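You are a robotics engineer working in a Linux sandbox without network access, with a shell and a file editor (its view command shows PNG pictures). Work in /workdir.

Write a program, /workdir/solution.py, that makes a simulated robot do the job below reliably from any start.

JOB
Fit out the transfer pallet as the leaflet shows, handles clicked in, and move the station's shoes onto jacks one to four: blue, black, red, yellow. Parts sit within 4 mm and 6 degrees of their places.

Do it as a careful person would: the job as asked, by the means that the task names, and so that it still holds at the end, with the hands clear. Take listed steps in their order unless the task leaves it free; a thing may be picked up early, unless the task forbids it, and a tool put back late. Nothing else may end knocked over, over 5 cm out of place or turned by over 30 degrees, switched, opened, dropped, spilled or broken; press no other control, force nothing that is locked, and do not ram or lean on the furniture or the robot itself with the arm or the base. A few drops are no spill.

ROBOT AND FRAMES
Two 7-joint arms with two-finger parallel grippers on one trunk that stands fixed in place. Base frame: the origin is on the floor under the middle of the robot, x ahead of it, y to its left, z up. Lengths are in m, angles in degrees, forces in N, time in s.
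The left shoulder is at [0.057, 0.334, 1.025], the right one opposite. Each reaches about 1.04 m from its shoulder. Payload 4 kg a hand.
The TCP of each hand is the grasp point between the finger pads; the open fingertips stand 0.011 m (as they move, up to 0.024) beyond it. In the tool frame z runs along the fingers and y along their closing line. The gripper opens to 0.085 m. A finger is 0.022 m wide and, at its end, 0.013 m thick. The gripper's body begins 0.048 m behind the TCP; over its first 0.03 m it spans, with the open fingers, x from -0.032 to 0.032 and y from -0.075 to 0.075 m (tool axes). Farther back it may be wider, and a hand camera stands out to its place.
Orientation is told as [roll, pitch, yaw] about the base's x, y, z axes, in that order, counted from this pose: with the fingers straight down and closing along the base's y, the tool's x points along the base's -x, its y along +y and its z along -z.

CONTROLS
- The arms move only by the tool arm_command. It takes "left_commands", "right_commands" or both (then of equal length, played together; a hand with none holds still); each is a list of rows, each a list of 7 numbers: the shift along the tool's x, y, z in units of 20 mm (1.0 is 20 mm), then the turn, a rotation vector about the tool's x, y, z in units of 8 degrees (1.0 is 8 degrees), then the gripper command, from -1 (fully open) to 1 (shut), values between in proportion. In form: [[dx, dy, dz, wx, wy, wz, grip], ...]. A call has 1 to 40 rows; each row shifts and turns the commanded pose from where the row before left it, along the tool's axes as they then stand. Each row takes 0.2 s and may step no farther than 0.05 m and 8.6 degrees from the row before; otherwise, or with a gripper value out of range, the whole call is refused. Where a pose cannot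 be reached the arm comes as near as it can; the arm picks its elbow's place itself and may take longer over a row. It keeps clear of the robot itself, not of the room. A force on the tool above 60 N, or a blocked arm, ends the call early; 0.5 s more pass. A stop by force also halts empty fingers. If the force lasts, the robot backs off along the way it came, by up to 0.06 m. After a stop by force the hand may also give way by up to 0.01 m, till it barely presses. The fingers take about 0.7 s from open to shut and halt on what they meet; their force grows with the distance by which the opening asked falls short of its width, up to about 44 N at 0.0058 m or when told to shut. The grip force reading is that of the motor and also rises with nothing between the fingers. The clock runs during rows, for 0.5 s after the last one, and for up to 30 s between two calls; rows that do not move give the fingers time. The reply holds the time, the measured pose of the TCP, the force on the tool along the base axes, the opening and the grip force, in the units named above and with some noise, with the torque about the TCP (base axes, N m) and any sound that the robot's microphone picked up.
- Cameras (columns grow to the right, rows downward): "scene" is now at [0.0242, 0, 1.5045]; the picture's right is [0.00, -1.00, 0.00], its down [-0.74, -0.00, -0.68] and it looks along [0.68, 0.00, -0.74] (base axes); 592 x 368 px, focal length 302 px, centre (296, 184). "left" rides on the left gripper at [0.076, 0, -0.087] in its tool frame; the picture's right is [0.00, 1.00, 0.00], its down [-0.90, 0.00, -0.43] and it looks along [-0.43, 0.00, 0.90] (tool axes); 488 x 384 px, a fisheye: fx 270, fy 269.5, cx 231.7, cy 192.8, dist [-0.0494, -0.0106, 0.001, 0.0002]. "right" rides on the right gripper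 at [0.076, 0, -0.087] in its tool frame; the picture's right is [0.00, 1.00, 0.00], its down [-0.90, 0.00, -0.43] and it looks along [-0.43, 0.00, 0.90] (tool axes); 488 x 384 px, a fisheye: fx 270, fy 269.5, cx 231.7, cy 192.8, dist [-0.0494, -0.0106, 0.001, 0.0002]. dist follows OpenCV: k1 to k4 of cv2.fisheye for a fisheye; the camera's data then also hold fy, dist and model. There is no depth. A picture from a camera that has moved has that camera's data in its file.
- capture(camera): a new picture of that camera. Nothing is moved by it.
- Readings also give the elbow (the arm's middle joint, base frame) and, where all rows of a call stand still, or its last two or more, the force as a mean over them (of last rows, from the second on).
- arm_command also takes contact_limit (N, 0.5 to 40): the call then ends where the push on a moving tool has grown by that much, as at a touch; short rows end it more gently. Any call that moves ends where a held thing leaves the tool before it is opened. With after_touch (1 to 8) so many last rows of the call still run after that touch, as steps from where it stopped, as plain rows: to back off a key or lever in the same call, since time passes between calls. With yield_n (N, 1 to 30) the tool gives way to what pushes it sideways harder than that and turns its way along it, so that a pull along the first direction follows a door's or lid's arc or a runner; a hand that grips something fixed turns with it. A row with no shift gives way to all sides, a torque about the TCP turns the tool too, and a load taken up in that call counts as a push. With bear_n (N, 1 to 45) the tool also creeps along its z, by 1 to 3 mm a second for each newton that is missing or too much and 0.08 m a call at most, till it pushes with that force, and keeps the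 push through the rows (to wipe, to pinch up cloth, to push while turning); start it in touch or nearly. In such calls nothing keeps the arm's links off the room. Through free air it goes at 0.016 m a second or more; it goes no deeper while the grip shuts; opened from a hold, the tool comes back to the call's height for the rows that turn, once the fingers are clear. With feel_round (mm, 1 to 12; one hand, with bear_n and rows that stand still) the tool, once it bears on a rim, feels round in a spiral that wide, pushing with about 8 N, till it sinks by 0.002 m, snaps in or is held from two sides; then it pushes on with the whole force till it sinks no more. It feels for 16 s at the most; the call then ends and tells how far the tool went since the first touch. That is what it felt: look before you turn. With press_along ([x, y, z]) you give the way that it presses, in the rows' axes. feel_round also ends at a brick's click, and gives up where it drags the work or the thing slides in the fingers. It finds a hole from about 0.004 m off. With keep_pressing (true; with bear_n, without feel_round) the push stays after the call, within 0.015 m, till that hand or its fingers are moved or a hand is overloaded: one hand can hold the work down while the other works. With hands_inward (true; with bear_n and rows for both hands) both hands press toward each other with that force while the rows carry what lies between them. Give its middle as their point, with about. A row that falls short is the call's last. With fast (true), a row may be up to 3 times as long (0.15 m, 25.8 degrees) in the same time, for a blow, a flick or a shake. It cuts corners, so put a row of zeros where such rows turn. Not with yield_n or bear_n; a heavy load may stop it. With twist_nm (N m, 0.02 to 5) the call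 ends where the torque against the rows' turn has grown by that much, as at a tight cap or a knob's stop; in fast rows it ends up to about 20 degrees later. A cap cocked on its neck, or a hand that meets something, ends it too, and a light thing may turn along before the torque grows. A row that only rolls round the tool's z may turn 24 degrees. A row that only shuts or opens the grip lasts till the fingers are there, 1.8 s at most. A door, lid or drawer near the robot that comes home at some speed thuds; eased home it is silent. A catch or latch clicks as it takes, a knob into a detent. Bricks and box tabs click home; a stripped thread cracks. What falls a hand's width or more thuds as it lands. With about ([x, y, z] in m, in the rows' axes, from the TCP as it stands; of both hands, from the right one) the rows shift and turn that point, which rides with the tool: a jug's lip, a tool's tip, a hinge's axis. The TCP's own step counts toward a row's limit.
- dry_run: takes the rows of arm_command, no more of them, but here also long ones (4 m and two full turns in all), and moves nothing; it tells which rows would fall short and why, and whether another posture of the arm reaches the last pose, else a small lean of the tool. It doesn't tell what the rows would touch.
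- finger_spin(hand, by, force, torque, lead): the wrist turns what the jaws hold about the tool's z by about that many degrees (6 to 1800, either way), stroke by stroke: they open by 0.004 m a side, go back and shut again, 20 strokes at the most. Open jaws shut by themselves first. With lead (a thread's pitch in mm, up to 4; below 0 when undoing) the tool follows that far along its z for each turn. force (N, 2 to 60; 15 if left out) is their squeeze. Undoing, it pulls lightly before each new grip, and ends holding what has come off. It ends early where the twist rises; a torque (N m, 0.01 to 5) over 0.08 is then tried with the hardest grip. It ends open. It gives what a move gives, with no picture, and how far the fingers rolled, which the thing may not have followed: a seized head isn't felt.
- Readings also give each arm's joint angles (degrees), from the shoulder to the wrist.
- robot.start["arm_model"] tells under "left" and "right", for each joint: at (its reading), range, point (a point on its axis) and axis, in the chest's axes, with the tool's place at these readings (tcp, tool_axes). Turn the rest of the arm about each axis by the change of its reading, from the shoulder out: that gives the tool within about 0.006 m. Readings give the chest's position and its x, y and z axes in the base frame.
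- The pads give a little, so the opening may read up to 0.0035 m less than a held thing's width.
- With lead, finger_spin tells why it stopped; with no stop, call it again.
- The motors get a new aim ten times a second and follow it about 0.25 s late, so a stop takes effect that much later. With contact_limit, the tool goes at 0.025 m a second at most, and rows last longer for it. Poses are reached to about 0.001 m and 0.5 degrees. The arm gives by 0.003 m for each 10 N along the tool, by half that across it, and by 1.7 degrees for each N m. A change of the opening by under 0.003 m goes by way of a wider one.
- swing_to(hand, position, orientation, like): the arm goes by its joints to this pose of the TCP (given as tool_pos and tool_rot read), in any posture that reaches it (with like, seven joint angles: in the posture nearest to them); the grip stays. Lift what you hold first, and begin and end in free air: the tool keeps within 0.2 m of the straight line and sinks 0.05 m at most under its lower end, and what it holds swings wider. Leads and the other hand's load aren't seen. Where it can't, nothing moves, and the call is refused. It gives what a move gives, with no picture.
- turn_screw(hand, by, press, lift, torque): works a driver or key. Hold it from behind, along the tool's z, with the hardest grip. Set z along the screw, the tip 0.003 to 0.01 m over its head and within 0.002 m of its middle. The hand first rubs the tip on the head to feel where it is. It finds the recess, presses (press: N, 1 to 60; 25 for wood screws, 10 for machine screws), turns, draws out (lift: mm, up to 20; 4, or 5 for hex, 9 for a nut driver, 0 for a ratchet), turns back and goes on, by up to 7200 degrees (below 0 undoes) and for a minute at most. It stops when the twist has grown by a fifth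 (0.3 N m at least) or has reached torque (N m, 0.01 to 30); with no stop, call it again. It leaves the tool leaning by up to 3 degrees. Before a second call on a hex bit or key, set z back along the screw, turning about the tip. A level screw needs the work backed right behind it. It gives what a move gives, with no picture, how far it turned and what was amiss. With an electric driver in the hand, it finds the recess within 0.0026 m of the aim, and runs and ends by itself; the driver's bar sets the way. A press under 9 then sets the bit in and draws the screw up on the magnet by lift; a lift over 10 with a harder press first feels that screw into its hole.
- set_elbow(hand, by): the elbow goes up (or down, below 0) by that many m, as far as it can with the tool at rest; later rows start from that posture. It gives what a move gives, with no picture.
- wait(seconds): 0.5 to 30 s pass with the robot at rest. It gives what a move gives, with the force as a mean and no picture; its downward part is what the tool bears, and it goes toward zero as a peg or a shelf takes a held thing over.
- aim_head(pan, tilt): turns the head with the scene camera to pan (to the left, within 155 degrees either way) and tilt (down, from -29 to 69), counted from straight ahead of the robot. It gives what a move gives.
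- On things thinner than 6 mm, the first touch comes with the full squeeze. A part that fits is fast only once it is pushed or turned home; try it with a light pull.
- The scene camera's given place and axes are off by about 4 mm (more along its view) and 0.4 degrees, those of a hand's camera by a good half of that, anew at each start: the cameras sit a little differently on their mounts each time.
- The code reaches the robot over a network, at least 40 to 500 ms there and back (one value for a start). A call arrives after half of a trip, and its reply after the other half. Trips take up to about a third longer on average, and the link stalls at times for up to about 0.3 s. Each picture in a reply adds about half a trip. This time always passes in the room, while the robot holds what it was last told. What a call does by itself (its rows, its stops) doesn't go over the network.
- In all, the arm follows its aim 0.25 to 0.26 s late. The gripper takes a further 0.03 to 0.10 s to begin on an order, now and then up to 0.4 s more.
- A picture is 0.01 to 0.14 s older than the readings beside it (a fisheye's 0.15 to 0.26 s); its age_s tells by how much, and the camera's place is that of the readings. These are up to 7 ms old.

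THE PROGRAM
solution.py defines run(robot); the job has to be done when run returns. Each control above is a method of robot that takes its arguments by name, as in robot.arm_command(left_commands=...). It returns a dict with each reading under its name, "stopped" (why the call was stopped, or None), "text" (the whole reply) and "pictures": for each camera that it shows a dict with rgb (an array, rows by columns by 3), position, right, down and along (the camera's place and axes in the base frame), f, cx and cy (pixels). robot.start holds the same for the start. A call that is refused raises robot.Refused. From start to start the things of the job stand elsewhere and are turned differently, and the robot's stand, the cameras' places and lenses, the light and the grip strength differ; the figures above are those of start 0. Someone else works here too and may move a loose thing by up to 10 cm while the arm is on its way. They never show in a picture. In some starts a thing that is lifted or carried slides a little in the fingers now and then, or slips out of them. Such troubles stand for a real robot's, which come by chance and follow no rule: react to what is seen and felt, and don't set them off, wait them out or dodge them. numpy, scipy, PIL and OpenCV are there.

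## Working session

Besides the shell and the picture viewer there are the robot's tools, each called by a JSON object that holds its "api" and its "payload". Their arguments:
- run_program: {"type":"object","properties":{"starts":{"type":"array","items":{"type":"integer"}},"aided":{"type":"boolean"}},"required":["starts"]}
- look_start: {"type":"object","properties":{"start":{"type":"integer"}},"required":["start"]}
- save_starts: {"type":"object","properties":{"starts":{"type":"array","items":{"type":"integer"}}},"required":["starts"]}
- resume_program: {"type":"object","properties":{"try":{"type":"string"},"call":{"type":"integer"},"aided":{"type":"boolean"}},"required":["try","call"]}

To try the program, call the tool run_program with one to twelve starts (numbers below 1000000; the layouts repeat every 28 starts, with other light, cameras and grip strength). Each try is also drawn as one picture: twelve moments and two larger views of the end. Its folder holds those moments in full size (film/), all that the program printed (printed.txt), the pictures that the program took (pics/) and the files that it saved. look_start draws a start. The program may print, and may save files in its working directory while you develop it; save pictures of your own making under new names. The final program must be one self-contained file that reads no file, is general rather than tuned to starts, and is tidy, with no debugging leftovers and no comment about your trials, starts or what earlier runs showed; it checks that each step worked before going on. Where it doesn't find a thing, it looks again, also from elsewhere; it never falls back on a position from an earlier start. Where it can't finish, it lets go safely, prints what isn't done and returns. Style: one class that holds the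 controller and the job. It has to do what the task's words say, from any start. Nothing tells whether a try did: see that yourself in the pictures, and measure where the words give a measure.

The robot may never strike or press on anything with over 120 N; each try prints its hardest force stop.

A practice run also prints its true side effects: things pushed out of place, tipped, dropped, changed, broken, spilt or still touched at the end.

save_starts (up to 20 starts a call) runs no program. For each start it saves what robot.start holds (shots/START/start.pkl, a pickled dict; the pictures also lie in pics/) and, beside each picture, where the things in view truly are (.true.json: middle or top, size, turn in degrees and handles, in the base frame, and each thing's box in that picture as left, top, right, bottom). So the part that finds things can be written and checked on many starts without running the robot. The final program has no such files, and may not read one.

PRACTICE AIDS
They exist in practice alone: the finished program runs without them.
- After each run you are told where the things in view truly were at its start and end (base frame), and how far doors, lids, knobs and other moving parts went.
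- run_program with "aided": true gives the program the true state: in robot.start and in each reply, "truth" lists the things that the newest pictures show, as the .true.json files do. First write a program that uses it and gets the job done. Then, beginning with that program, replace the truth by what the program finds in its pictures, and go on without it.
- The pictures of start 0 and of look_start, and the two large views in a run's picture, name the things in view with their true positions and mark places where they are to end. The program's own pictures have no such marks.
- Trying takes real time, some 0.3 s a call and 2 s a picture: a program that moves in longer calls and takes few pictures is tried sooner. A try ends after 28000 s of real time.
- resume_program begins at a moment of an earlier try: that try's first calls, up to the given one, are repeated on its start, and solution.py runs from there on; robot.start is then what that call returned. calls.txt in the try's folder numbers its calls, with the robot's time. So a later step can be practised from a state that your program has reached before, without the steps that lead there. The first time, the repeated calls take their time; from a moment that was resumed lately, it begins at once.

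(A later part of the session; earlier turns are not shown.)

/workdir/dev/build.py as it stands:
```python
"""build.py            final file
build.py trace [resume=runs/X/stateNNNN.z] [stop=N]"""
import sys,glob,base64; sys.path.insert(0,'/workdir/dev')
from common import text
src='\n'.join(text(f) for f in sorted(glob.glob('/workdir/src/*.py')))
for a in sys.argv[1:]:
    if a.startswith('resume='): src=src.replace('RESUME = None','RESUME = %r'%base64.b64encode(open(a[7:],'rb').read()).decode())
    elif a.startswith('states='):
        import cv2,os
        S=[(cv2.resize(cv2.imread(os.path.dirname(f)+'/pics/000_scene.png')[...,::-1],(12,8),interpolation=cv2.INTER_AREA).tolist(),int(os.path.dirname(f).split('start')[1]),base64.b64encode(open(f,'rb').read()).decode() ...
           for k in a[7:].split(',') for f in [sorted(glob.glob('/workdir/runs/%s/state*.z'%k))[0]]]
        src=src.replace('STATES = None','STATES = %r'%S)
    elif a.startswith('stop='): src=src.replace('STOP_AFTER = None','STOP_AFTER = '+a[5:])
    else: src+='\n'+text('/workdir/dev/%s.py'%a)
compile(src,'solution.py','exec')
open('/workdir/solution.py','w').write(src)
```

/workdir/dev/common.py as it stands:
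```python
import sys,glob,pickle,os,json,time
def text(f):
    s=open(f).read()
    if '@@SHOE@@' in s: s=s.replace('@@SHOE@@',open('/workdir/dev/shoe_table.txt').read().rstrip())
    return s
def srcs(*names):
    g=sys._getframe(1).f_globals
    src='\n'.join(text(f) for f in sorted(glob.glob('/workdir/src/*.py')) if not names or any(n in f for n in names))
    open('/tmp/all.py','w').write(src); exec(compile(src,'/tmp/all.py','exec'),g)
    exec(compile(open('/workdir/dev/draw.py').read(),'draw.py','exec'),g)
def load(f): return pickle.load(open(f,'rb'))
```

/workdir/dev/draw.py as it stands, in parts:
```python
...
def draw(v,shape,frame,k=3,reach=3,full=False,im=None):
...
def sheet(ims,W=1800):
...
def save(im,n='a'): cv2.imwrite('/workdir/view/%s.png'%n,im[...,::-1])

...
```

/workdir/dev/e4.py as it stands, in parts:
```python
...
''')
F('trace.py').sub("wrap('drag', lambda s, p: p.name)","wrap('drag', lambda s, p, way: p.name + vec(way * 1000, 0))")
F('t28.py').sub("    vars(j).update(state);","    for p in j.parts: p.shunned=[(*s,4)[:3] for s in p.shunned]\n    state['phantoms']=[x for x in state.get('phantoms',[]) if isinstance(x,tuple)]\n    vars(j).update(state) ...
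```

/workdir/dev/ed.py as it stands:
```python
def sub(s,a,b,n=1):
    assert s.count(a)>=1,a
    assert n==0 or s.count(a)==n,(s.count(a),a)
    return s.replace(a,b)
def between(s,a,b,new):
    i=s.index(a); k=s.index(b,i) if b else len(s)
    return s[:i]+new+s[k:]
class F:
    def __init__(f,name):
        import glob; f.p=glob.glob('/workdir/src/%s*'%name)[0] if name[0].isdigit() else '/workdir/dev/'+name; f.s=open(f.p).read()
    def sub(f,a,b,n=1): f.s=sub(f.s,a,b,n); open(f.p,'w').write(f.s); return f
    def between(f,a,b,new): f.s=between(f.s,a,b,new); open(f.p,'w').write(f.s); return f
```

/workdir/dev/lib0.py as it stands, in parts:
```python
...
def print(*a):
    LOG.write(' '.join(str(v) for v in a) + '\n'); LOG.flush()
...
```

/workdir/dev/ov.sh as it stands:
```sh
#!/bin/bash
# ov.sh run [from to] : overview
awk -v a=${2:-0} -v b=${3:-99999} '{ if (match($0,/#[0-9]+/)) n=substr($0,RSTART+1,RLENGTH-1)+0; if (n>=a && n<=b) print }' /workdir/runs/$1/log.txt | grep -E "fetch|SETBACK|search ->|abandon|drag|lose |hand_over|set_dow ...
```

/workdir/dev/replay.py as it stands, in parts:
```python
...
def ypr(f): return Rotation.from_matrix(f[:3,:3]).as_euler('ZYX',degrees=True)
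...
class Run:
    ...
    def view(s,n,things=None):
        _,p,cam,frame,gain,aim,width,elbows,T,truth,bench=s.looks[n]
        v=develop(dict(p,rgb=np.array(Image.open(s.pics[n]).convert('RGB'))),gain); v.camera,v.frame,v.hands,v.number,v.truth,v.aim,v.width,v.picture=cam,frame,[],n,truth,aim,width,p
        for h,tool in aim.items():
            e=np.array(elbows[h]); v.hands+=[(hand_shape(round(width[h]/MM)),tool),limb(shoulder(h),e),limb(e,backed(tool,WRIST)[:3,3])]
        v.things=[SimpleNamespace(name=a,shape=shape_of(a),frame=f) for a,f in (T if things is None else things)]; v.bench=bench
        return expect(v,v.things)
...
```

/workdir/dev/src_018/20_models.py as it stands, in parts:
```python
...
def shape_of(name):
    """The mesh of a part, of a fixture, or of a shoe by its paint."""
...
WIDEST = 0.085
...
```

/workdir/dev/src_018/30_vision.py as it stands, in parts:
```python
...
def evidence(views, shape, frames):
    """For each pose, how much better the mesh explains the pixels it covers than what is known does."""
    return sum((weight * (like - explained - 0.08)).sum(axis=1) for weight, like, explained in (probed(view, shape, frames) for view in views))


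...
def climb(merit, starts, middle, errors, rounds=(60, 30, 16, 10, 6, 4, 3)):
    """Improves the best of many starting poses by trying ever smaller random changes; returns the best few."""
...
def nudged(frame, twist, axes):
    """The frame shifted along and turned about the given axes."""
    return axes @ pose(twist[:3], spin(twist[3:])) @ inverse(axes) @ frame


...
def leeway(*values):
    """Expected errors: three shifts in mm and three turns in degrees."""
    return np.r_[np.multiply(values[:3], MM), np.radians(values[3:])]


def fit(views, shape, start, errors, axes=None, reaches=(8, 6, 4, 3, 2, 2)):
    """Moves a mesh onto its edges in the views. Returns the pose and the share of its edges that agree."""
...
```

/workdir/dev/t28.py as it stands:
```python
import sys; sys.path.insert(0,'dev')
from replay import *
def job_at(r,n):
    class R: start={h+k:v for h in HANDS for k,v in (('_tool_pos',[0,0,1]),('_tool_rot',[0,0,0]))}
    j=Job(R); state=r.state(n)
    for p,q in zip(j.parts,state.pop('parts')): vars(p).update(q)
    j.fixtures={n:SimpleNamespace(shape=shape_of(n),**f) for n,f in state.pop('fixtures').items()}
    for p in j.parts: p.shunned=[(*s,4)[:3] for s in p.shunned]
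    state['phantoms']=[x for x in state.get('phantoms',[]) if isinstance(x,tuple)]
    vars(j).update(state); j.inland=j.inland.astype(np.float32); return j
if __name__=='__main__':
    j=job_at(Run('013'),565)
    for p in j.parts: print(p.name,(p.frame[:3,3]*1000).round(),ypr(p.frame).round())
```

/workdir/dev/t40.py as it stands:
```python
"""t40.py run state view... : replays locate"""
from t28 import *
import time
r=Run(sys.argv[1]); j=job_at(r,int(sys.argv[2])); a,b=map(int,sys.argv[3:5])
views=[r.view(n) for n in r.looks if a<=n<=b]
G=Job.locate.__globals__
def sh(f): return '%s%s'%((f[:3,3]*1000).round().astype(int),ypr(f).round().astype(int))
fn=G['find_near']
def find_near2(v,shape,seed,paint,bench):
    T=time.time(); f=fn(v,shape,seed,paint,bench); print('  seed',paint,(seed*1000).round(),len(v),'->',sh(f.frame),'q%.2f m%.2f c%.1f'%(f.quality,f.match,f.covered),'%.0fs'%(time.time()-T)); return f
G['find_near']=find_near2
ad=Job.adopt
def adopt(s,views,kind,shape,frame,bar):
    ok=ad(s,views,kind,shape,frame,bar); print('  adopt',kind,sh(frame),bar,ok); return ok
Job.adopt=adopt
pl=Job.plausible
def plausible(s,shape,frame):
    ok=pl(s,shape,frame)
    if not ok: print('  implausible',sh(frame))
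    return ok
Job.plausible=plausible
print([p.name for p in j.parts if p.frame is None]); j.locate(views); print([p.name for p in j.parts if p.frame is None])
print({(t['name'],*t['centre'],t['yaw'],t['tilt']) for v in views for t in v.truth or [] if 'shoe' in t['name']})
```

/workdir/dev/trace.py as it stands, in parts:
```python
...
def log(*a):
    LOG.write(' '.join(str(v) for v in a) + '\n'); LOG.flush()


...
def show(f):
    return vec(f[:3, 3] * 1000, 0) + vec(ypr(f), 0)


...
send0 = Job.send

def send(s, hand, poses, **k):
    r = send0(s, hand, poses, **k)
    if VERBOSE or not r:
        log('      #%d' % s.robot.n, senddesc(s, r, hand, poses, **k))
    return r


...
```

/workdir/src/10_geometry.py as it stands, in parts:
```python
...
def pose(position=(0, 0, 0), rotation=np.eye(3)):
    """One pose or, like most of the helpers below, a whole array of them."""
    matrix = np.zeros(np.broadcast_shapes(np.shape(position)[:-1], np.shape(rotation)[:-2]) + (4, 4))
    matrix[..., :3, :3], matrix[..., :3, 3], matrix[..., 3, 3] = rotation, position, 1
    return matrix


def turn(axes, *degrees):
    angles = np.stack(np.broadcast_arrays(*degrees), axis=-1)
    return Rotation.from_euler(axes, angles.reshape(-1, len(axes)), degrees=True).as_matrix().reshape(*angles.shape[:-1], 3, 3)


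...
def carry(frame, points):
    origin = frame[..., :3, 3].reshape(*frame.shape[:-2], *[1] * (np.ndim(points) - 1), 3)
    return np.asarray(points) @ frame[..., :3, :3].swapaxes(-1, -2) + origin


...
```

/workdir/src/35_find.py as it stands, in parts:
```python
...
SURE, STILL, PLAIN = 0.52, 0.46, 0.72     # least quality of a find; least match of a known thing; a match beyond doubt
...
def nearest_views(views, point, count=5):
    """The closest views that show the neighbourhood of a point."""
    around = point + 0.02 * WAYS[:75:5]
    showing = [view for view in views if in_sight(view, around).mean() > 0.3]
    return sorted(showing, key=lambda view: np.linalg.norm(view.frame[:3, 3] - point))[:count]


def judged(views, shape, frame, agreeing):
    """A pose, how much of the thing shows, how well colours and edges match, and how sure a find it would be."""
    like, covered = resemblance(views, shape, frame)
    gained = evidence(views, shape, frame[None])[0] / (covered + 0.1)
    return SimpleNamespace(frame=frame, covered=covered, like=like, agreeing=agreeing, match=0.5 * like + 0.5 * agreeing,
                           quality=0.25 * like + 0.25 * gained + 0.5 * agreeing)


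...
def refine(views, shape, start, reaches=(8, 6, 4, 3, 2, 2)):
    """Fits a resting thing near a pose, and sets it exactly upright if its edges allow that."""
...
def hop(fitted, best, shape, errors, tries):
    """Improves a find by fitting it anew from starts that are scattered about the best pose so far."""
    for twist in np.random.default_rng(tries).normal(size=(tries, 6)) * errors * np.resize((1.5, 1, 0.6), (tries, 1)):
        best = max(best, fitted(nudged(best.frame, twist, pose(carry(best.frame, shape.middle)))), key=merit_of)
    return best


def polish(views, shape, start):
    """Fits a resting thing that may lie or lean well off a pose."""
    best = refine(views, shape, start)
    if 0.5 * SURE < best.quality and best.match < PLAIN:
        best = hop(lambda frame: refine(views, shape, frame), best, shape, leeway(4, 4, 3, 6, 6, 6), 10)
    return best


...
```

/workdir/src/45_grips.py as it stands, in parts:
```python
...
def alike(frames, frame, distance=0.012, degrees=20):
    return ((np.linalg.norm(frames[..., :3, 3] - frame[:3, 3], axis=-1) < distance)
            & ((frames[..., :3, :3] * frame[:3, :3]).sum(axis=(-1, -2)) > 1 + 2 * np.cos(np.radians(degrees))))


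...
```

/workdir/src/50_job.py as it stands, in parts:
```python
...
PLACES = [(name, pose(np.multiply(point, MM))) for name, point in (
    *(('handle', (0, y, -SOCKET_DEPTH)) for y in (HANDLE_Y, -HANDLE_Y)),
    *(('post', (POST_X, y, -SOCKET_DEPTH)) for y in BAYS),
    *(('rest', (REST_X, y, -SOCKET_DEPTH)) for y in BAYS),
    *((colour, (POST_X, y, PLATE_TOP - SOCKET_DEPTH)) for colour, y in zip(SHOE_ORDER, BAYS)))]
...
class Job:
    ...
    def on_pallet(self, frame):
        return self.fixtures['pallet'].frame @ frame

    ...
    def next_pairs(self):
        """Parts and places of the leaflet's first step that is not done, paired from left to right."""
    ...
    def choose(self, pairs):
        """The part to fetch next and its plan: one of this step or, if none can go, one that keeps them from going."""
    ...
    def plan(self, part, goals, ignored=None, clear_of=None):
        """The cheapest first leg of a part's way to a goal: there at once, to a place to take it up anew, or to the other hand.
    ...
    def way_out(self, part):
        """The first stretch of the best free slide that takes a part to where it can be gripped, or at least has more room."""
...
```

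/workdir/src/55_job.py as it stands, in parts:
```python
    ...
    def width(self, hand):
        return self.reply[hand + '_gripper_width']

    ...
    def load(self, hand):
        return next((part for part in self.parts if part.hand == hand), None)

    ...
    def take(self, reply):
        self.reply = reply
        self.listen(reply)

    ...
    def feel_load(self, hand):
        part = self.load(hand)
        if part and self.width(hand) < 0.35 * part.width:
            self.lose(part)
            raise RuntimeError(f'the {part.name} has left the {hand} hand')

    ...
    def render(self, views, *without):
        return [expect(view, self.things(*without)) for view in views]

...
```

```bash
cd /workdir/dev && sed -i "s/f=fn(v,shape,seed,paint,bench); print('  seed',paint,(seed\*1000).round(),len(v),'->',sh(f.frame),'q%.2f m%.2f c%.1f'%(f.quality,f.match,f.covered)/f=fn(v,shape,seed,paint,bench); print('  seed',paint,(seed*1000).round(),len(v),'->',sh(f)/" t40.py && (timeout 500 python3 t40.py 018_start125 1109 1113 1124 > /tmp/w1.txt 2>&1 & timeout 500 python3 t40.py 018_start133 1044 1045 1058 > /tmp/w2.txt 2>&1; wait); cut -c1-330 /tmp/w1.txt /tmp/w2.txt; ./ov.sh 018_start117 | grep -E "drag|fetch rest" | tail -8;  ./ov.sh 018_start125 | grep -E "drag|fetch red"
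```

```text
['blue']
  seed blue [670. 450. 769.] 5 -> [674 517 752][36  4 78] 3s
  seed white [990. 200. 745.] 2 -> [1005   76  750][-107   -4   68] 1s
  seed mint [690. 510. 745.] 5 -> [675 517 752][36  4 78] 2s
  adopt shoe [675 517 752][36  4 78] 0.62 True
  implausible [675 517 752][36  4 78]
  implausible [1020   77  738][-108    4   68]
[]
{('small lasted shoe', 0.785, 0.357, 0.771, -90.0, 82), ('small lasted shoe', 0.755, -0.28, 0.827, -144.0, 153), ('small lasted shoe', 0.653, 0.45, 0.765, -145.0, 78), ('small lasted shoe', 0.759, -0.2, 0.841, -177.0, 1)}
['blue', 'black']
  seed blue [ 810. -100.  830.] 4 -> [ 823 -110  788][-10   0   0] 2s
  seed blue [ 740. -430.  878.] 2 -> [ 728 -475  778][-97  51  -2] 1s
  seed white [820. -90. 878.] 4 -> [695 -89 790][176   0   0] 2s
  seed white [690. -90. 866.] 4 -> [ 701 -115  768][128  49  15] 2s
  seed mint [ 700. -280.  770.] 3 -> [ 694 -330  809][ 143   74 -133] 1s
  seed mint [910. 550. 878.] 1 -> [923 561 777][-37 -35  37] 1s
  adopt shoe [ 820 -107  789][-9  0  0] 0.62 False
  seed blue [860. -50. 746.] 4 -> [829 -78 760][152  48  -5] 2s
  seed blue [ 770. -660.  830.] 3 -> [ 798 -724  771][-78  25  42] 1s
  seed white [1070. -660.  878.] 3 -> [1166 -718  779][  12   70 -111] 1s
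  seed white [1230. -530.  878.] 2 -> [1274 -604  770][-124  -13   73] 1s
  seed mint [ 700. -200.  782.] 4 -> [ 733 -166  750][-52  21 -15] 1s
  adopt shoe [ 818 -106  790][-9  0  0] 0.52 False
  seed blue [ 760. -590.  854.] 3 -> [ 812 -607  760][-63  29  53] 1s
  seed blue [ 810. -360.  782.] 2 -> [ 858 -425  740][-97   1  69] 0s
  seed white [560. 570. 878.] 2 -> [563 644 750][ 0 21 59] 1s
  seed white [ 970. -410.  878.] 2 -> [ 972 -553  813][-150   19   76] 0s
  adopt shoe [ 817 -105  790][-8  0  0] 0.52 False
  seed blue [ 920. -220.  746.] 3 -> [ 957 -210  780][ 18 -23 -44] 1s
  seed blue [ 860. -200.  770.] 4 -> [ 949 -191  767][ 21 -28 -28] 1s
  seed white [ 930. -180.  746.] 3 -> [1003 -210  788][130  64 -12] 1s
  seed white [770. 570. 830.] 2 -> [789 705 769][102 -16 -35] 1s
  adopt shoe [ 815 -107  790][-7  0 -3] 0.52 False
['blue', 'black']
{('small lasted shoe', 0.453, -0.165, 0.043, 165.0, 178), ('small lasted shoe', 0.726, 0.402, 0.772, -171.0, 32), ('small lasted shoe', 0.755, -0.096, 0.838, 178.0, 11), ('small lasted shoe', 0.759, 0.14, 0.828, -177.0, 0)}
#484 fetch rest [659 -218 745][-160 -86 74] cinf 
#498 fetch rest [659 -218 746][-172 -83 86] cinf 
#498 drag rest
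#519 fetch rest [649 -236 744][-135 -87 48] c91.6 left at [0 0 71] w 53 o 80 tilt 13 az -49 s0.5
#546 fetch rest [659 -298 745][-156 -85 69] c95.8 right at [0 0 71] w 53 o 80 tilt 15 az -40 s0.0
#573 fetch rest [660 -328 747][180 -81 94] c96.9 right at [1 4 72] w 51 o 76 tilt 20 az -37 s0.8
#600 fetch rest [659 -356 747][133 -89 142] cinf 
#600 drag rest
#240 drag post
#694 fetch red [750 440 755][116 11 -79] c83.7 left at [-1 -8 63] w 42 o 68 tilt 19 az 31 s0.1
#722 fetch red [787 428 756][100 11 -80] c83.7 left at [-5 -8 63] w 44 o 68 tilt 31 az -39 s0.1
#749 fetch red [814 418 754][94 12 -81] c84.1 left at [-46 -17 70] w 26 o 52 tilt 31 az -44 s0.1
#1017 drag post
#1425 fetch red [827 413 756][89 12 -81] c84.0 left at [-1 -14 67] w 37 o 64 tilt 31 az 54 s0.1
```

```bash
cd /workdir/dev && cat > t45.py <<'E'
from t28 import *
r=Run('018_start133'); j=job_at(r,1044); views=[r.view(n) for n in r.looks if 1045<=n<=1058]
j.render(views); shape=shape_of('leather'); seat=j.on_pallet(PLACES[10][1]); blue=next(p for p in j.parts if p.name=='blue')
def sh(f): return '%s%s mid%s'%((f[:3,3]*1000).round().astype(int),ypr(f).round().astype(int),(carry(f,shape.middle)*1000).round())
def d(s): return sh(s.frame)+' '+' '.join('%s %.2f'%(k[:4],v) for k,v in vars(s).items() if k!='frame')
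print('last',sh(blue.last)); close=nearest_views(views,carry(seat,shape.middle)); print([v.number for v in close])
out=[]
for roll in (-11,0,11):
    f=seat@pose((0,0,-0.049))@pose(rotation=turn('x',roll))@pose((0,0,0.049))
    s=judged(close,shape,*fit(close,shape,f,leeway(6,6,6,8,8,8))); print(roll,d(s)); out.append(s)
    print('   polish',d(polish(close,shape,f)))
print('polish last',d(polish(close,shape,blue.last)))
best=max(out,key=merit_of)
save(sheet([draw(v,shape,best.frame,k=2) for v in close]+[draw(v,shape,pose((0.818,-0.106,0.79),turn('z',-9)),k=2) for v in close]))
E
python3 t45.py
```

```text
last [ 818 -114  799][0 0 0] mid[ 759. -112.  842.]
[1050, 1047, 1056, 1053]
-11 [ 817 -107  801][ -1  -3 -10] mid[756. -96. 839.] cove 3.94 like 0.86 agre 0.53 matc 0.70 qual 0.58
   polish [ 817 -110  802][ -3  -5 -11] mid[756. -97. 839.] cove 3.94 like 0.88 agre 0.60 matc 0.74 qual 0.63
0 [ 817 -108  798][0 1 4] mid[ 759. -109.  842.] cove 4.06 like 0.48 agre 0.17 matc 0.33 qual 0.18
   polish [ 817 -110  800][0 0 0] mid[ 759. -108.  843.] cove 3.94 like 0.53 agre 0.16 matc 0.34 qual 0.20
11 [ 816 -123  796][ 0  2 11] mid[ 759. -129.  840.] cove 4.14 like 0.27 agre 0.13 matc 0.20 qual 0.02
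   polish [ 818 -131  798][0 0 0] mid[ 760. -129.  841.] cove 4.07 like 0.30 agre 0.14 matc 0.22 qual 0.03
polish last [ 817 -110  800][0 0 0] mid[ 759. -108.  843.] cove 3.94 like 0.53 agre 0.16 matc 0.34 qual 0.20
```

View /workdir/view/a.png

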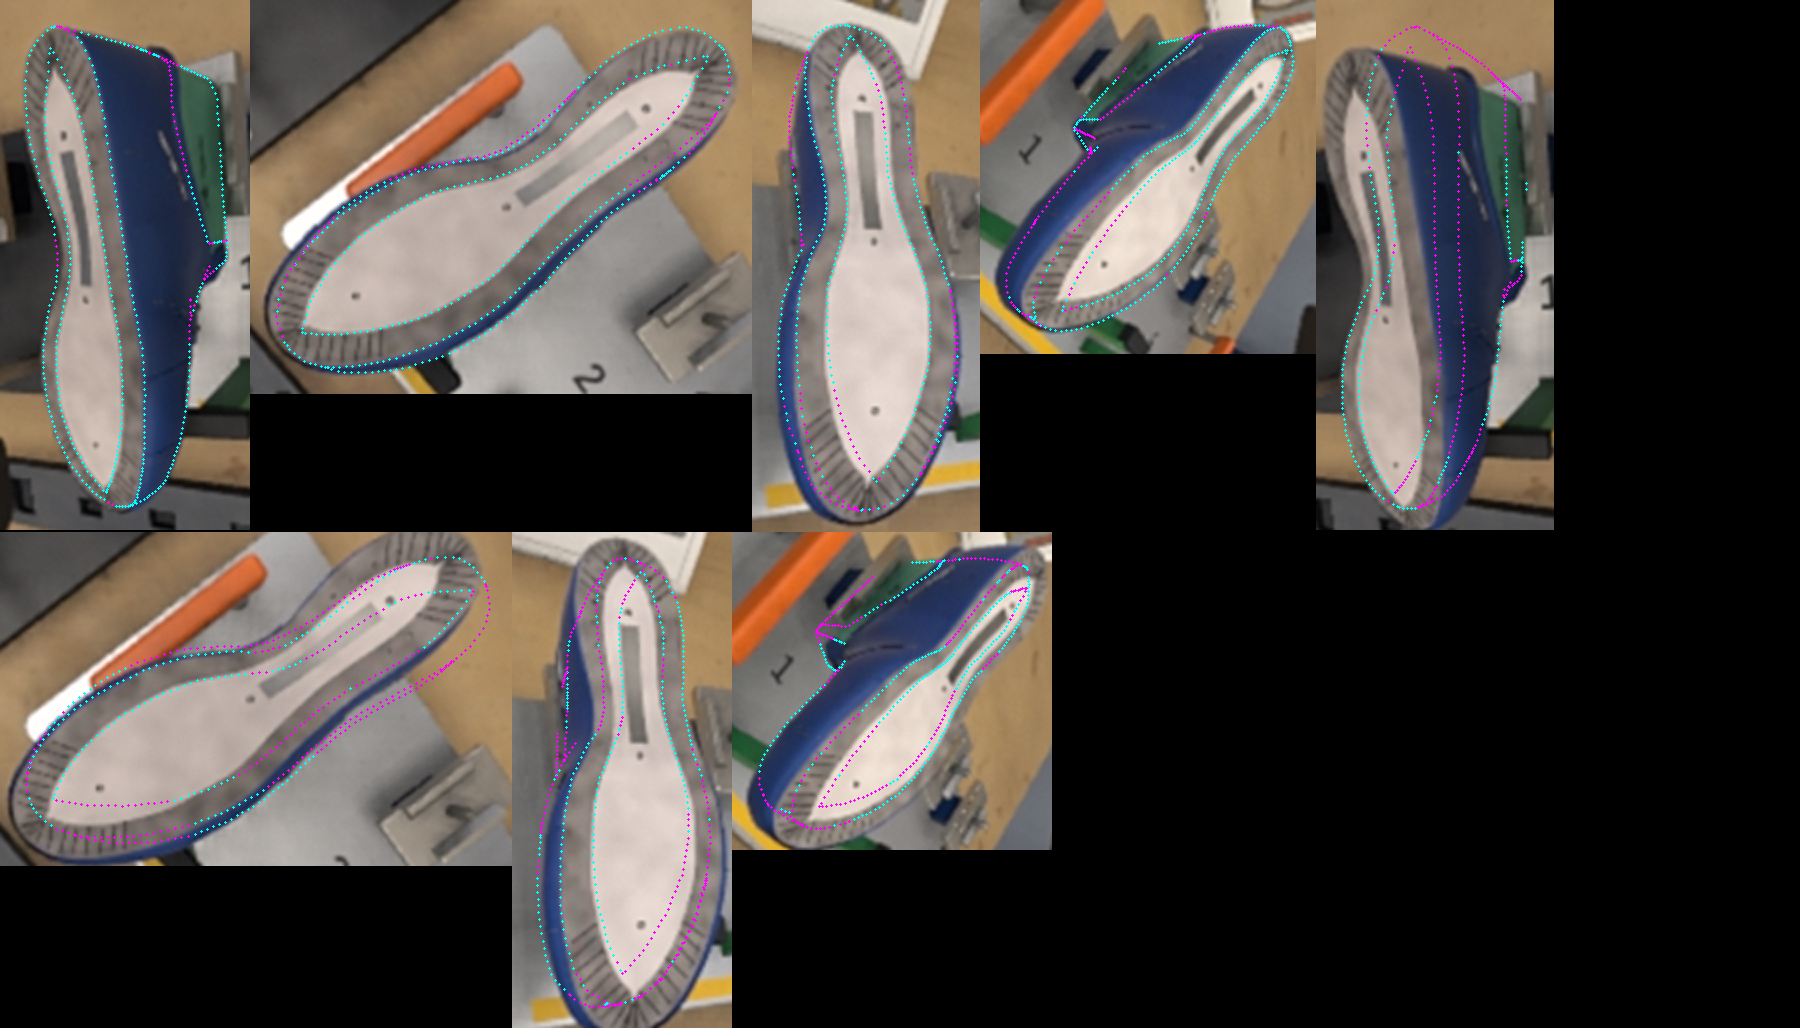

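```bash
cd /workdir/dev && cat > t46.py <<'E'
exec(open('t45.py').read().split("out=[]")[0])
import time
true=pose((0.817,-0.110,0.802),turn('ZYX',-3,-5,-11)); true=polish(close,shape,true).frame
rng=np.random.default_rng(1)
starts=[nudged(true,rng.normal(size=6)*leeway(8,8,6,8,8,8),pose(carry(true,shape.middle))) for _ in range(16)]
def ok(f): return alike(f@pose(shape.middle),true@pose(shape.middle),0.003,4)
def climbed(s):
    fr=climb(lambda f:evidence(close,shape,f),np.array([s]*8),shape.middle,leeway(6,6,6,7,7,7),rounds=(8,8,6,4,3,2,2))
    return max((judged(close,shape,*fit(close,shape,f,leeway(6,6,6,8,8,8))) for f in fr),key=merit_of).frame
for name,fn in dict(plain=lambda s:fit(close,shape,s,leeway(6,6,6,8,8,8))[0],
   wide=lambda s:fit(close,shape,s,leeway(6,6,6,8,8,8),reaches=(14,9,6,4,3,2,2))[0],
   wider=lambda s:fit(close,shape,s,leeway(9,9,9,10,10,10),reaches=(20,16,12,10,8,6,5,4,3,2,2))[0],
   long=lambda s:fit(close,shape,s,leeway(9,9,9,10,10,10),reaches=(12,12,12,8,8,8,6,6,4,4,3,2,2))[0],
   climbed=climbed).items():
    T=time.time(); print(name,sum(ok(fn(s)) for s in starts),'%.2fs'%((time.time()-T)/16),flush=True)
E
python3 t46.py
```

```text
last [ 818 -114  799][0 0 0] mid[ 759. -112.  842.]
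[1050, 1047, 1056, 1053]
plain 0 0.14s
wide 2 0.18s
wider 9 0.28s
long 7 0.32s
climbed 16 0.36s
```

```bash
cd /workdir/dev && python3 - <<'E'
from ed import *
f=F('35')
f.between("    best = refine(views, shape, start)\n    if 0.5 * SURE","def find_fixture",'''    best = refine(views, shape, start)
    if best.match < PLAIN:
        frames = climb(lambda frames: evidence(views, shape, frames), np.array([start] * 8), shape.middle, leeway(6, 6, 6, 7, 7, 7),
                       rounds=(8, 8, 6, 4, 3, 2, 2))
        best = max(best, *(refine(views, shape, frame) for frame in frames), key=merit_of)
    if best.match < PLAIN and best.quality > 0.7 * SURE:
        best = hop(lambda frame: refine(views, shape, frame), best, shape, leeway(2, 2, 2, 3, 3, 3), 6)
    return best


''')
E
(time timeout 500 python3 t40.py 018_start133 1044 1045 1058) 2>&1 | grep -v seed | cut -c1-200 & cat > t47.py <<'E'
from t28 import *
import time
for name,n in (('018_start117',484),('018_start117',546),('018_start125',694),('018_start125',1425)):
    r=Run(name); j=job_at(r,n); T=time.time(); p,plan=j.choose(j.next_pairs()); t1=time.time()-T
    w=j.way_out(p); print(name,n,p.name,(p.frame[:3,3]*1000).round(),'plan %.1f (%.0fs)'%(plan.cost,t1),vars(w),'%.0fs'%(time.time()-T-t1),flush=True)
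E
python3 t47.py; wait
```

```text
018_start117 484 blue [818. 179. 784.] plan 13.7 (7s) {'cost': np.float64(-3.818709533134588), 'frees': np.True_, 'way': array([0.03, 0.01, 0.  ])} 2s
['blue', 'black']
  adopt shoe [ 815 -110  802][ -3  -5 -11] 0.62 True
['black']
{('small lasted shoe', 0.759, 0.14, 0.828, -177.0, 0), ('small lasted shoe', 0.726, 0.402, 0.772, -171.0, 32), ('small lasted shoe', 0.755, -0.096, 0.838, 178.0, 11), ('small lasted shoe', 0.453, -0.1

real	0m17.091s
user	0m16.400s
sys	0m1.620s
018_start117 546 rest [ 659. -298.  745.] plan inf (4s) {'cost': np.float64(4.993551271698055), 'frees': np.True_, 'way': array([-0.  , -0.12,  0.  ])} 3s
018_start125 694 red [750. 440. 755.] plan 93.7 (6s) {'cost': np.float64(0.5272214465920326), 'frees': np.True_, 'way': array([-0.03,  0.01,  0.  ])} 1s
018_start125 1425 red [827. 413. 756.] plan 92.4 (0s) {'cost': np.float64(2.778855807747707), 'frees': np.True_, 'way': array([-0.05, -0.03,  0.  ])} 1s
```

```bash
cd /workdir/dev && python3 - <<'E'
from ed import *
f=F('trace.py')
f.sub('''def send(s, hand, poses, **k):
''','''DROP = 0
LUCK = np.random.default_rng()


def send(s, hand, poses, **k):
    if s.load(hand) and len(poses) > 9 and not k and np.ptp(poses[:, :2, 3], axis=0).max() > 0.08 and LUCK.random() < DROP * (2 if s.load(hand).kind == 'shoe' else 1):
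        cut = LUCK.integers(2, len(poses) - 1)
        send0(s, hand, poses[:cut])
        log('  #%d INJECT' % s.robot.n, show(s.load(hand).frame))
        rows = [[0] * 6 + [max(-1, 1 - 2 * (s.width(hand) + 0.014) / WIDEST)]] * 3 + [[0] * 6 + [1]] * 2
        s.take(s.robot.arm_command(**{hand + '_commands': rows}))
        s.feel_load(hand)
        poses = poses[cut:]
''')
F('build.py').sub("    elif a.startswith('stop=')","    elif a.startswith('drop='): src=src.replace('DROP = 0','DROP = '+a[5:])\n    elif a.startswith('stop=')")
E
sed -i 's/fetch|SETBACK/fetch|INJECT|SETBACK/' ov.sh; cd .. && python3 dev/build.py trace drop=0.07 stop=1100
```

```text
(no output)
```

{"api": "run_program", "payload": {"starts": [141,142,143,144,146,147,150,153], "aided": true}}

```text
start 141: the program ran to its end; ended at 2240 s after 1104 calls; force stops 0; side effects: pl shoe yellow on the floor; picture: runs/020_start141/film.png
truly, at the start (base frame, m): jack post middle [0.545, 0.23, 0.774], turned -175.0 degrees; toe rest middle [0.551, -0.088, 0.788], turned 168.0 degrees; jack post middle [0.67, 0.437, 0.774], turned -92.0 degrees; toe rest middle [0.539, -0.216, 0.788], turned -82.0 degrees; jack post middle [0.551, 0.411, 0.774], turned -124.0 degrees; toe rest middle [0.546, -0.385, 0.788], turned -113.0 degrees; jack post middle [0.593, 0.09, 0.778], turned -90.0 degrees; toe rest middle [0.555, -0.051, 0.788], turned -172.0 degrees; small lasted shoe middle [0.763, 0.381, 0.774], turned -104.0 degrees; small lasted shoe middle [0.759, 0.231, 0.828], turned 180.0 degrees; small lasted shoe middle [0.759, 0.143, 0.828], turned 180.0 degrees; small lasted shoe middle [0.759, 0.055, 0.828], turned 180.0 degrees; pallet handle middle [0.593, -0.255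, 0.774], turned 0.0 degrees; pallet handle middle [0.593, -0.38, 0.774], turned 0.0 degrees
truly, at the end (base frame, m): toe rest middle [0.701, -0.2, 0.798], turned -90.0 degrees; jack post middle [0.818, -0.113, 0.784], turned -89.0 degrees; toe rest middle [0.702, -0.289, 0.798], turned -90.0 degrees; toe rest middle [0.702, -0.377, 0.798], turned 90.0 degrees; toe rest middle [0.706, -0.113, 0.799], turned 90.0 degrees; small lasted shoe middle [0.759, -0.287, 0.841], turned 180.0 degrees; small lasted shoe middle [0.759, -0.115, 0.841], turned -176.0 degrees; small lasted shoe middle [0.147, -0.254, 0.025], turned 160.0 degrees; small lasted shoe middle [0.759, -0.199, 0.841], turned -180.0 degrees; pallet handle middle [0.76, -0.048, 0.781], turned -90.0 degrees; transfer pallet middle [0.76, -0.245, 0.752], turned -90.0 degrees; scrap tray middle [0.645, 0.9, 0.755], turned -90.0 degrees; leaflet middle [1.02, -0.101, 0.873], turned -90.0 degrees
Setback: the post has left the right hand
Setback: the post has left the left hand
Setback: the rest has left the right hand
Setback: the rest has left the right hand
Setback: the yellow has left the right hand
Setback: the yellow has left the left hand
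Setback: the yellow has left the left hand

start 142: the program ran to its end; ended at 1188 s after 628 calls; force stops 0; side effects: none; picture: runs/020_start142/film.png
truly, at the start (base frame, m): jack post middle [0.658, 0.333, 0.774], turned 153.0 degrees; toe rest middle [0.633, -0.122, 0.788], turned -29.0 degrees; jack post middle [0.569, 0.284, 0.774], turned 162.0 degrees; toe rest middle [0.523, -0.345, 0.788], turned -69.0 degrees; jack post middle [0.55, 0.117, 0.774], turned -141.0 degrees; toe rest middle [0.633, -0.288, 0.788], turned 166.0 degrees; jack post middle [0.552, -0.102, 0.774], turned 162.0 degrees; toe rest middle [0.548, -0.392, 0.788], turned 60.0 degrees; small lasted shoe middle [0.749, 0.283, 0.771], turned -64.0 degrees; small lasted shoe middle [0.759, 0.131, 0.828], turned 180.0 degrees; small lasted shoe middle [0.759, 0.043, 0.828], turned 180.0 degrees; small lasted shoe middle [0.759, -0.045, 0.828], turned 180.0 degrees; pallet handle middle [0.593, -0.355, 0.774], turned 0.0 degrees; pallet handle middle [0.593, -0.48, 0.774], turned 0.0 degrees
truly, at the end (base frame, m): jack post middle [0.818, -0.213, 0.784], turned -90.0 degrees; toe rest middle [0.702, -0.213, 0.798], turned 89.0 degrees; jack post middle [0.818, -0.302, 0.784], turned 90.0 degrees; toe rest middle [0.702, -0.389, 0.798], turned -90.0 degrees; jack post middle [0.818, -0.389, 0.784], turned 90.0 degrees; toe rest middle [0.702, -0.3, 0.798], turned -90.0 degrees; jack post middle [0.818, -0.477, 0.784], turned 90.0 degrees; toe rest middle [0.702, -0.477, 0.798], turned -90.0 degrees; small lasted shoe middle [0.759, -0.387, 0.841], turned 180.0 degrees; small lasted shoe middle [0.758, -0.212, 0.841], turned -179.0 degrees;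 small lasted shoe middle [0.759, -0.475, 0.841], turned -179.0 degrees; small lasted shoe middle [0.759, -0.3, 0.841], turned 180.0 degrees; pallet handle middle [0.76, -0.148, 0.781], turned 90.0 degrees; pallet handle middle [0.76, -0.542, 0.781], turned 90.0 degrees; scrap tray middle [0.645, 0.8, 0.755], turned -90.0 degrees
Setback: the post has shifted
Setback: the post has shifted
Setback: the blue has slid in the fingers
The pallet is fitted out.

start 143: the program ran to its end; ended at 1661 s after 1110 calls; force stops 1, the hardest at 60 N; side effects: pl rest2 is still touched; picture: runs/020_start143/film.png
truly, at the start (base frame, m): jack post middle [0.593, 0.3, 0.778], turned -90.0 degrees; toe rest middle [0.638, -0.16, 0.788], turned -39.0 degrees; jack post middle [0.593, 0.23, 0.778], turned -90.0 degrees; toe rest middle [0.531, 0.183, 0.788], turned -65.0 degrees; jack post middle [0.61, 0.429, 0.774], turned -175.0 degrees; toe rest middle [0.549, -0.337, 0.788], turned 16.0 degrees; jack post middle [0.593, 0.09, 0.778], turned -90.0 degrees; toe rest middle [0.527, 0.03, 0.788], turned -15.0 degrees; small lasted shoe middle [0.825, 0.425, 0.772], turned 20.0 degrees; small lasted shoe middle [0.759, 0.231, 0.828], turned 180.0 degrees; small lasted shoe middle [0.759, 0.143, 0.828], turned 180.0 degrees; small lasted shoe middle [0.759, 0.055, 0.828], turned 180.0 degrees; pallet handle middle [0.593, -0.255, 0.774], turned 0.0 degrees; pallet handle middle [0.593, -0.38, 0.774], turned 0.0 degrees
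truly, at the end (base frame, m): jack post middle [0.818, -0.202, 0.784], turned -90.0 degrees; toe rest middle [0.702, -0.289, 0.798], turned 89.0 degrees; jack post middle [0.819, -0.289, 0.784], turned -90.0 degrees; toe rest middle [0.702, -0.113, 0.798], turned -91.0 degrees; jack post middle [0.818, -0.113, 0.784], turned -89.0 degrees; toe rest middle [0.549, -0.338, 0.816], turned 19.0 degrees; jack post middle [0.818, -0.377, 0.784], turned -90.0 degrees; toe rest middle [0.702, -0.202, 0.798], turned 90.0 degrees; small lasted shoe middle [0.825, 0.425, 0.772], turned 20.0 degrees; small lasted shoe middle [0.759, 0.231, 0.828], turned 180.0 degrees; small lasted shoe middle [0.759, 0.143, 0.828], turned 180.0 degrees; small lasted shoe middle [0.759, 0.055, 0.828], turned 180.0 degrees; pallet handle middle [0.76, -0.048, 0.781], turned -90.0 degrees; pallet handle middle [0.626, -0.516, 0.747], turned 45.0 degrees; transfer pallet middle [0.76, -0.245, 0.752], turned -90.0 degrees; scrap tray middle [0.645, 0.9, 0.755], turned -90.0 degrees
Setback: the handle has left the right hand
Setback: the handle is not where it was
Setback: the handle has left the right hand

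start 144: the program ran to its end; ended at 2314 s after 1113 calls; force stops 0; side effects: pl handle0 is still touched; picture: runs/020_start144/film.png
truly, at the start (base frame, m): jack post middle [0.593, 0.35, 0.778], turned -90.0 degrees; toe rest middle [0.629, 0.012, 0.788], turned 104.0 degrees; jack post middle [0.593, 0.28, 0.778], turned -90.0 degrees; toe rest middle [0.532, -0.066, 0.788], turned -97.0 degrees; jack post middle [0.593, 0.21, 0.778], turned -90.0 degrees; toe rest middle [0.535, -0.36, 0.788], turned 168.0 degrees; jack post middle [0.586, 0.418, 0.774], turned -126.0 degrees; toe rest middle [0.556, -0.116, 0.788], turned 108.0 degrees; small lasted shoe middle [0.84, 0.507, 0.763], turned 164.0 degrees; small lasted shoe middle [0.759, 0.281, 0.828], turned 180.0 degrees; small lasted shoe middle [0.759, 0.193, 0.828], turned 180.0 degrees; small lasted shoe middle [0.759, 0.105, 0.828], turned 180.0 degrees; pallet handle middle [0.593, -0.205, 0.774], turned 0.0 degrees; pallet handle middle [0.593, -0.33, 0.774], turned 0.0 degrees; transfer pallet middle [0.76, -0.195, 0.752], turned -90.0 degrees
truly, at the end (base frame, m): jack post middle [0.818, -0.151, 0.784], turned -90.0 degrees; toe rest middle [0.701, -0.063, 0.798], turned 90.0 degrees; jack post middle [0.818, -0.239, 0.784], turned -89.0 degrees; toe rest middle [0.701, -0.151, 0.798], turned -90.0 degrees; jack post middle [0.818, -0.327, 0.784], turned -91.0 degrees; toe rest middle [0.702, -0.326, 0.798], turned -90.0 degrees; toe rest middle [0.702, -0.24, 0.798], turned 91.0 degrees; small lasted shoe middle [0.759, -0.237, 0.841], turned 180.0 degrees; small lasted shoe middle [0.759, -0.063, 0.841], turned -178.0 degrees; small lasted shoe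 middle [0.759, -0.323, 0.841], turned 178.0 degrees; small lasted shoe middle [0.759, -0.148, 0.841], turned 180.0 degrees; pallet handle middle [0.616, -0.459, 0.776], turned 29.0 degrees; pallet handle middle [0.76, -0.392, 0.781], turned 90.0 degrees; transfer pallet middle [0.76, -0.195, 0.752], turned -90.0 degrees
Setback: the blue has left the left hand
Setback: the red has left the right hand
Setback: the red has slid in the fingers

start 146: the program ran to its end; ended at 1137 s after 544 calls; force stops 0; side effects: none; picture: runs/020_start146/film.png
truly, at the start (base frame, m): jack post middle [0.543, 0.313, 0.774], turned -155.0 degrees; toe rest middle [0.541, -0.193, 0.788], turned -168.0 degrees; jack post middle [0.593, 0.23, 0.778], turned -90.0 degrees; toe rest middle [0.542, -0.053, 0.788], turned 74.0 degrees; jack post middle [0.639, 0.396, 0.774], turned 26.0 degrees; toe rest middle [0.537, -0.296, 0.788], turned -160.0 degrees; jack post middle [0.543, 0.077, 0.774], turned -1.0 degrees; toe rest middle [0.64, -0.335, 0.788], turned 94.0 degrees; small lasted shoe middle [0.769, 0.392, 0.772], turned -167.0 degrees; small lasted shoe middle [0.759, 0.231, 0.828], turned 180.0 degrees; small lasted shoe middle [0.759, 0.143, 0.828], turned 180.0 degrees; small lasted shoe middle [0.759, 0.055, 0.828], turned 180.0 degrees; pallet handle middle [0.593, -0.255, 0.774], turned 0.0 degrees; pallet handle middle [0.593, -0.38, 0.774], turned 0.0 degrees; transfer pallet middle [0.76, -0.245, 0.752], turned -90.0 degrees
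truly, at the end (base frame, m): toe rest middle [0.701, -0.201, 0.798], turned -91.0 degrees; jack post middle [0.818, -0.289, 0.784], turned -90.0 degrees; toe rest middle [0.702, -0.113, 0.798], turned -90.0 degrees; jack post middle [0.818, -0.113, 0.784], turned 90.0 degrees; toe rest middle [0.703, -0.377, 0.798], turned 89.0 degrees; jack post middle [0.818, -0.377, 0.784], turned -90.0 degrees; toe rest middle [0.701, -0.289, 0.798], turned -90.0 degrees; small lasted shoe middle [0.759, -0.287, 0.841], turned -180.0 degrees; small lasted shoe middle [0.759, -0.11, 0.841], turned 179.0 degrees; small lasted shoe middle [0.76, -0.374, 0.841], turned 179.0 degrees; small lasted shoe middle [0.759, -0.199, 0.841], turned 179.0 degrees; pallet handle middle [0.76, -0.048, 0.781], turned 90.0 degrees; pallet handle middle [0.76, -0.442, 0.781], turned -90.0 degrees; scrap tray middle [0.645, 0.9, 0.755], turned -90.0 degrees
The pallet is fitted out.

start 147: the program ran to its end; ended at 2154 s after 1112 calls; force stops 0; side effects: pl rest1 is still touched; pl shoe blue is still touched; picture: runs/020_start147/film.png
truly, at the start (base frame, m): jack post middle [0.593, 0.3, 0.778], turned -90.0 degrees; toe rest middle [0.644, 0.227, 0.788], turned 96.0 degrees; jack post middle [0.695, 0.436, 0.774], turned 103.0 degrees; toe rest middle [0.526, 0.042, 0.788], turned 158.0 degrees; jack post middle [0.593, 0.16, 0.778], turned -90.0 degrees; toe rest middle [0.527, 0.115, 0.788], turned 149.0 degrees; jack post middle [0.593, 0.09, 0.778], turned -90.0 degrees; toe rest middle [0.52, -0.239, 0.788], turned 129.0 degrees; small lasted shoe middle [0.839, 0.429, 0.765], turned -51.0 degrees; small lasted shoe middle [0.759, 0.231,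 0.828], turned 180.0 degrees; small lasted shoe middle [0.759, 0.143, 0.828], turned 180.0 degrees; small lasted shoe middle [0.759, 0.055, 0.828], turned 180.0 degrees; pallet handle middle [0.593, -0.255, 0.774], turned 0.0 degrees; pallet handle middle [0.593, -0.38, 0.774], turned 0.0 degrees
truly, at the end (base frame, m): jack post middle [0.818, -0.378, 0.784], turned -91.0 degrees; toe rest middle [0.702, -0.113, 0.798], turned 89.0 degrees; jack post middle [0.817, -0.113, 0.784], turned 90.0 degrees; toe rest middle [0.175, -0.03, 0.093], turned -10.0 degrees; jack post middle [0.818, -0.201, 0.784], turned -90.0 degrees; toe rest middle [0.703, -0.201, 0.798], turned -90.0 degrees; jack post middle [0.818, -0.289, 0.784], turned -91.0 degrees; toe rest middle [0.702, -0.289, 0.798], turned -90.0 degrees; small lasted shoe middle [0.839, 0.429, 0.765], turned -51.0 degrees; small lasted shoe middle [0.611, -0.045, 0.813], turned 40.0 degrees; small lasted shoe middle [0.759, 0.14, 0.828], turned -177.0 degrees; small lasted shoe middle [0.759, 0.055, 0.828], turned 180.0 degrees; pallet handle middle [0.76, -0.048, 0.781], turned -90.0 degrees; pallet handle middle [0.76, -0.442, 0.781], turned -90.0 degrees; transfer pallet middle [0.76, -0.245, 0.752], turned -90.0 degrees
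Setback: the handle has slid in the fingers
Setback: the handle has left the right hand
Setback: the handle has slid in the fingers
Setback: the handle has slid in the fingers
Setback: the handle has left the left hand
Setback: the handle has left the right hand
Setback: the post has left the right hand
Setback: the post has left the right hand
Setback: the post does not go into its place
Setback: the blue has slid in the fingers
Setback: the blue has slid in the fingers
Setback: the blue has left the left hand

start 150: the program ran to its end; ended at 1863 s after 978 calls; force stops 0; side effects: pl rest0 on the floor; pl shoe red on the floor; picture: runs/020_start150/film.png
truly, at the start (base frame, m): jack post middle [0.593, 0.3, 0.778], turned -90.0 degrees; toe rest middle [0.55, -0.043, 0.788], turned -53.0 degrees; jack post middle [0.642, 0.454, 0.774], turned 19.0 degrees; toe rest middle [0.635, -0.219, 0.788], turned -117.0 degrees; jack post middle [0.593, 0.16, 0.778], turned -90.0 degrees; toe rest middle [0.524, 0.137, 0.788], turned -180.0 degrees; jack post middle [0.593, 0.09, 0.778], turned -90.0 degrees; toe rest middle [0.575, -0.478, 0.788], turned -54.0 degrees; small lasted shoe middle [0.74, 0.449, 0.769], turned 52.0 degrees; small lasted shoe middle [0.759, 0.231, 0.828], turned 180.0 degrees; small lasted shoe middle [0.759, 0.143, 0.828], turned 180.0 degrees; small lasted shoe middle [0.759, 0.055, 0.828], turned 180.0 degrees; pallet handle middle [0.593, -0.255, 0.774], turned 0.0 degrees; pallet handle middle [0.593, -0.38, 0.774], turned 0.0 degrees; transfer pallet middle [0.76, -0.245, 0.752], turned -90.0 degrees
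truly, at the end (base frame, m): jack post middle [0.818, -0.201, 0.784], turned -90.0 degrees; toe rest middle [0.789, 0.197, 0.006], turned -122.0 degrees; jack post middle [0.668, 0.422, 0.767], turned 92.0 degrees; toe rest middle [0.702, -0.2, 0.798], turned -91.0 degrees; jack post middle [0.818, -0.289, 0.784], turned -90.0 degrees; toe rest middle [0.702, -0.111, 0.799], turned -90.0 degrees; jack post middle [0.817, -0.377, 0.784], turned -90.0 degrees; toe rest middle [0.702, -0.29, 0.798], turned 90.0 degrees; small lasted shoe middle [0.413, -0.603, 0.023], turned 87.0 degrees; small lasted shoe middle [0.759, 0.318, 0.828], turned -180.0 degrees; small lasted shoe middle [0.759, 0.143, 0.828], turned 180.0 degrees; small lasted shoe middle [0.759, -0.199, 0.841], turned -180.0 degrees; pallet handle middle [0.76, -0.048, 0.781], turned 90.0 degrees; pallet handle middle [0.76, -0.442, 0.781], turned 90.0 degrees; scrap tray middle [0.645, 0.9, 0.755], turned -90.0 degrees
Setback: something near the post has moved
Setback: the post has left the right hand
Setback: the red has left the right hand
Setback: the post has left the left hand
Not done: post at 132 mm from the middle; rest at -132 mm from the middle; blue at 132 mm from the middle; red at -44 mm from the middle; yellow at -132 mm from the middle

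start 153: the program ran to its end; ended at 1945 s after 843 calls; force stops 0; side effects: none; picture: runs/020_start153/film.png
truly, at the start (base frame, m): jack post middle [0.57, 0.355, 0.774], turned -80.0 degrees; toe rest middle [0.631, -0.213, 0.788], turned -24.0 degrees; jack post middle [0.537, 0.238, 0.774], turned 22.0 degrees; toe rest middle [0.552, 0.051, 0.788], turned 63.0 degrees; jack post middle [0.593, 0.16, 0.778], turned -90.0 degrees; toe rest middle [0.527, -0.008, 0.788], turned 160.0 degrees; jack post middle [0.532, -0.234, 0.774], turned -180.0 degrees; toe rest middle [0.639, 0.054, 0.788], turned -72.0 degrees; small lasted shoe middle [0.735, 0.373, 0.771], turned -52.0 degrees; small lasted shoe middle [0.759, 0.231, 0.828], turned 180.0 degrees; small lasted shoe middle [0.759, 0.143, 0.828], turned 180.0 degrees; small lasted shoe middle [0.759, 0.055, 0.828], turned 180.0 degrees; pallet handle middle [0.593, -0.255, 0.774], turned 0.0 degrees; pallet handle middle [0.593, -0.38, 0.774], turned 0.0 degrees
truly, at the end (base frame, m): jack post middle [0.818, -0.113, 0.784], turned -90.0 degrees; toe rest middle [0.702, -0.289, 0.798], turned 90.0 degrees; toe rest middle [0.702, -0.2, 0.798], turned 90.0 degrees; jack post middle [0.818, -0.288, 0.784], turned -90.0 degrees; toe rest middle [0.702, -0.377, 0.798], turned -90.0 degrees; jack post middle [0.818, -0.377, 0.784], turned 89.0 degrees; toe rest middle [0.701, -0.113, 0.798], turned -90.0 degrees; small lasted shoe middle [0.759, -0.286, 0.841], turned 180.0 degrees; small lasted shoe middle [0.758, -0.111, 0.841], turned 180.0 degrees; small lasted shoe middle [0.76, -0.373, 0.841], turned 178.0 degrees; small lasted shoe middle [0.759, -0.198, 0.841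], turned 179.0 degrees; pallet handle middle [0.76, -0.048, 0.781], turned 90.0 degrees; pallet handle middle [0.76, -0.442, 0.781], turned 90.0 degrees; scrap tray middle [0.645, 0.9, 0.755], turned -90.0 degrees
Setback: the rest does not go into its place
Setback: the rest does not go into its place
Setback: the rest does not go into its place
Setback: the red has left the left hand
Setback: the red has left the right hand
The pallet is fitted out.
```

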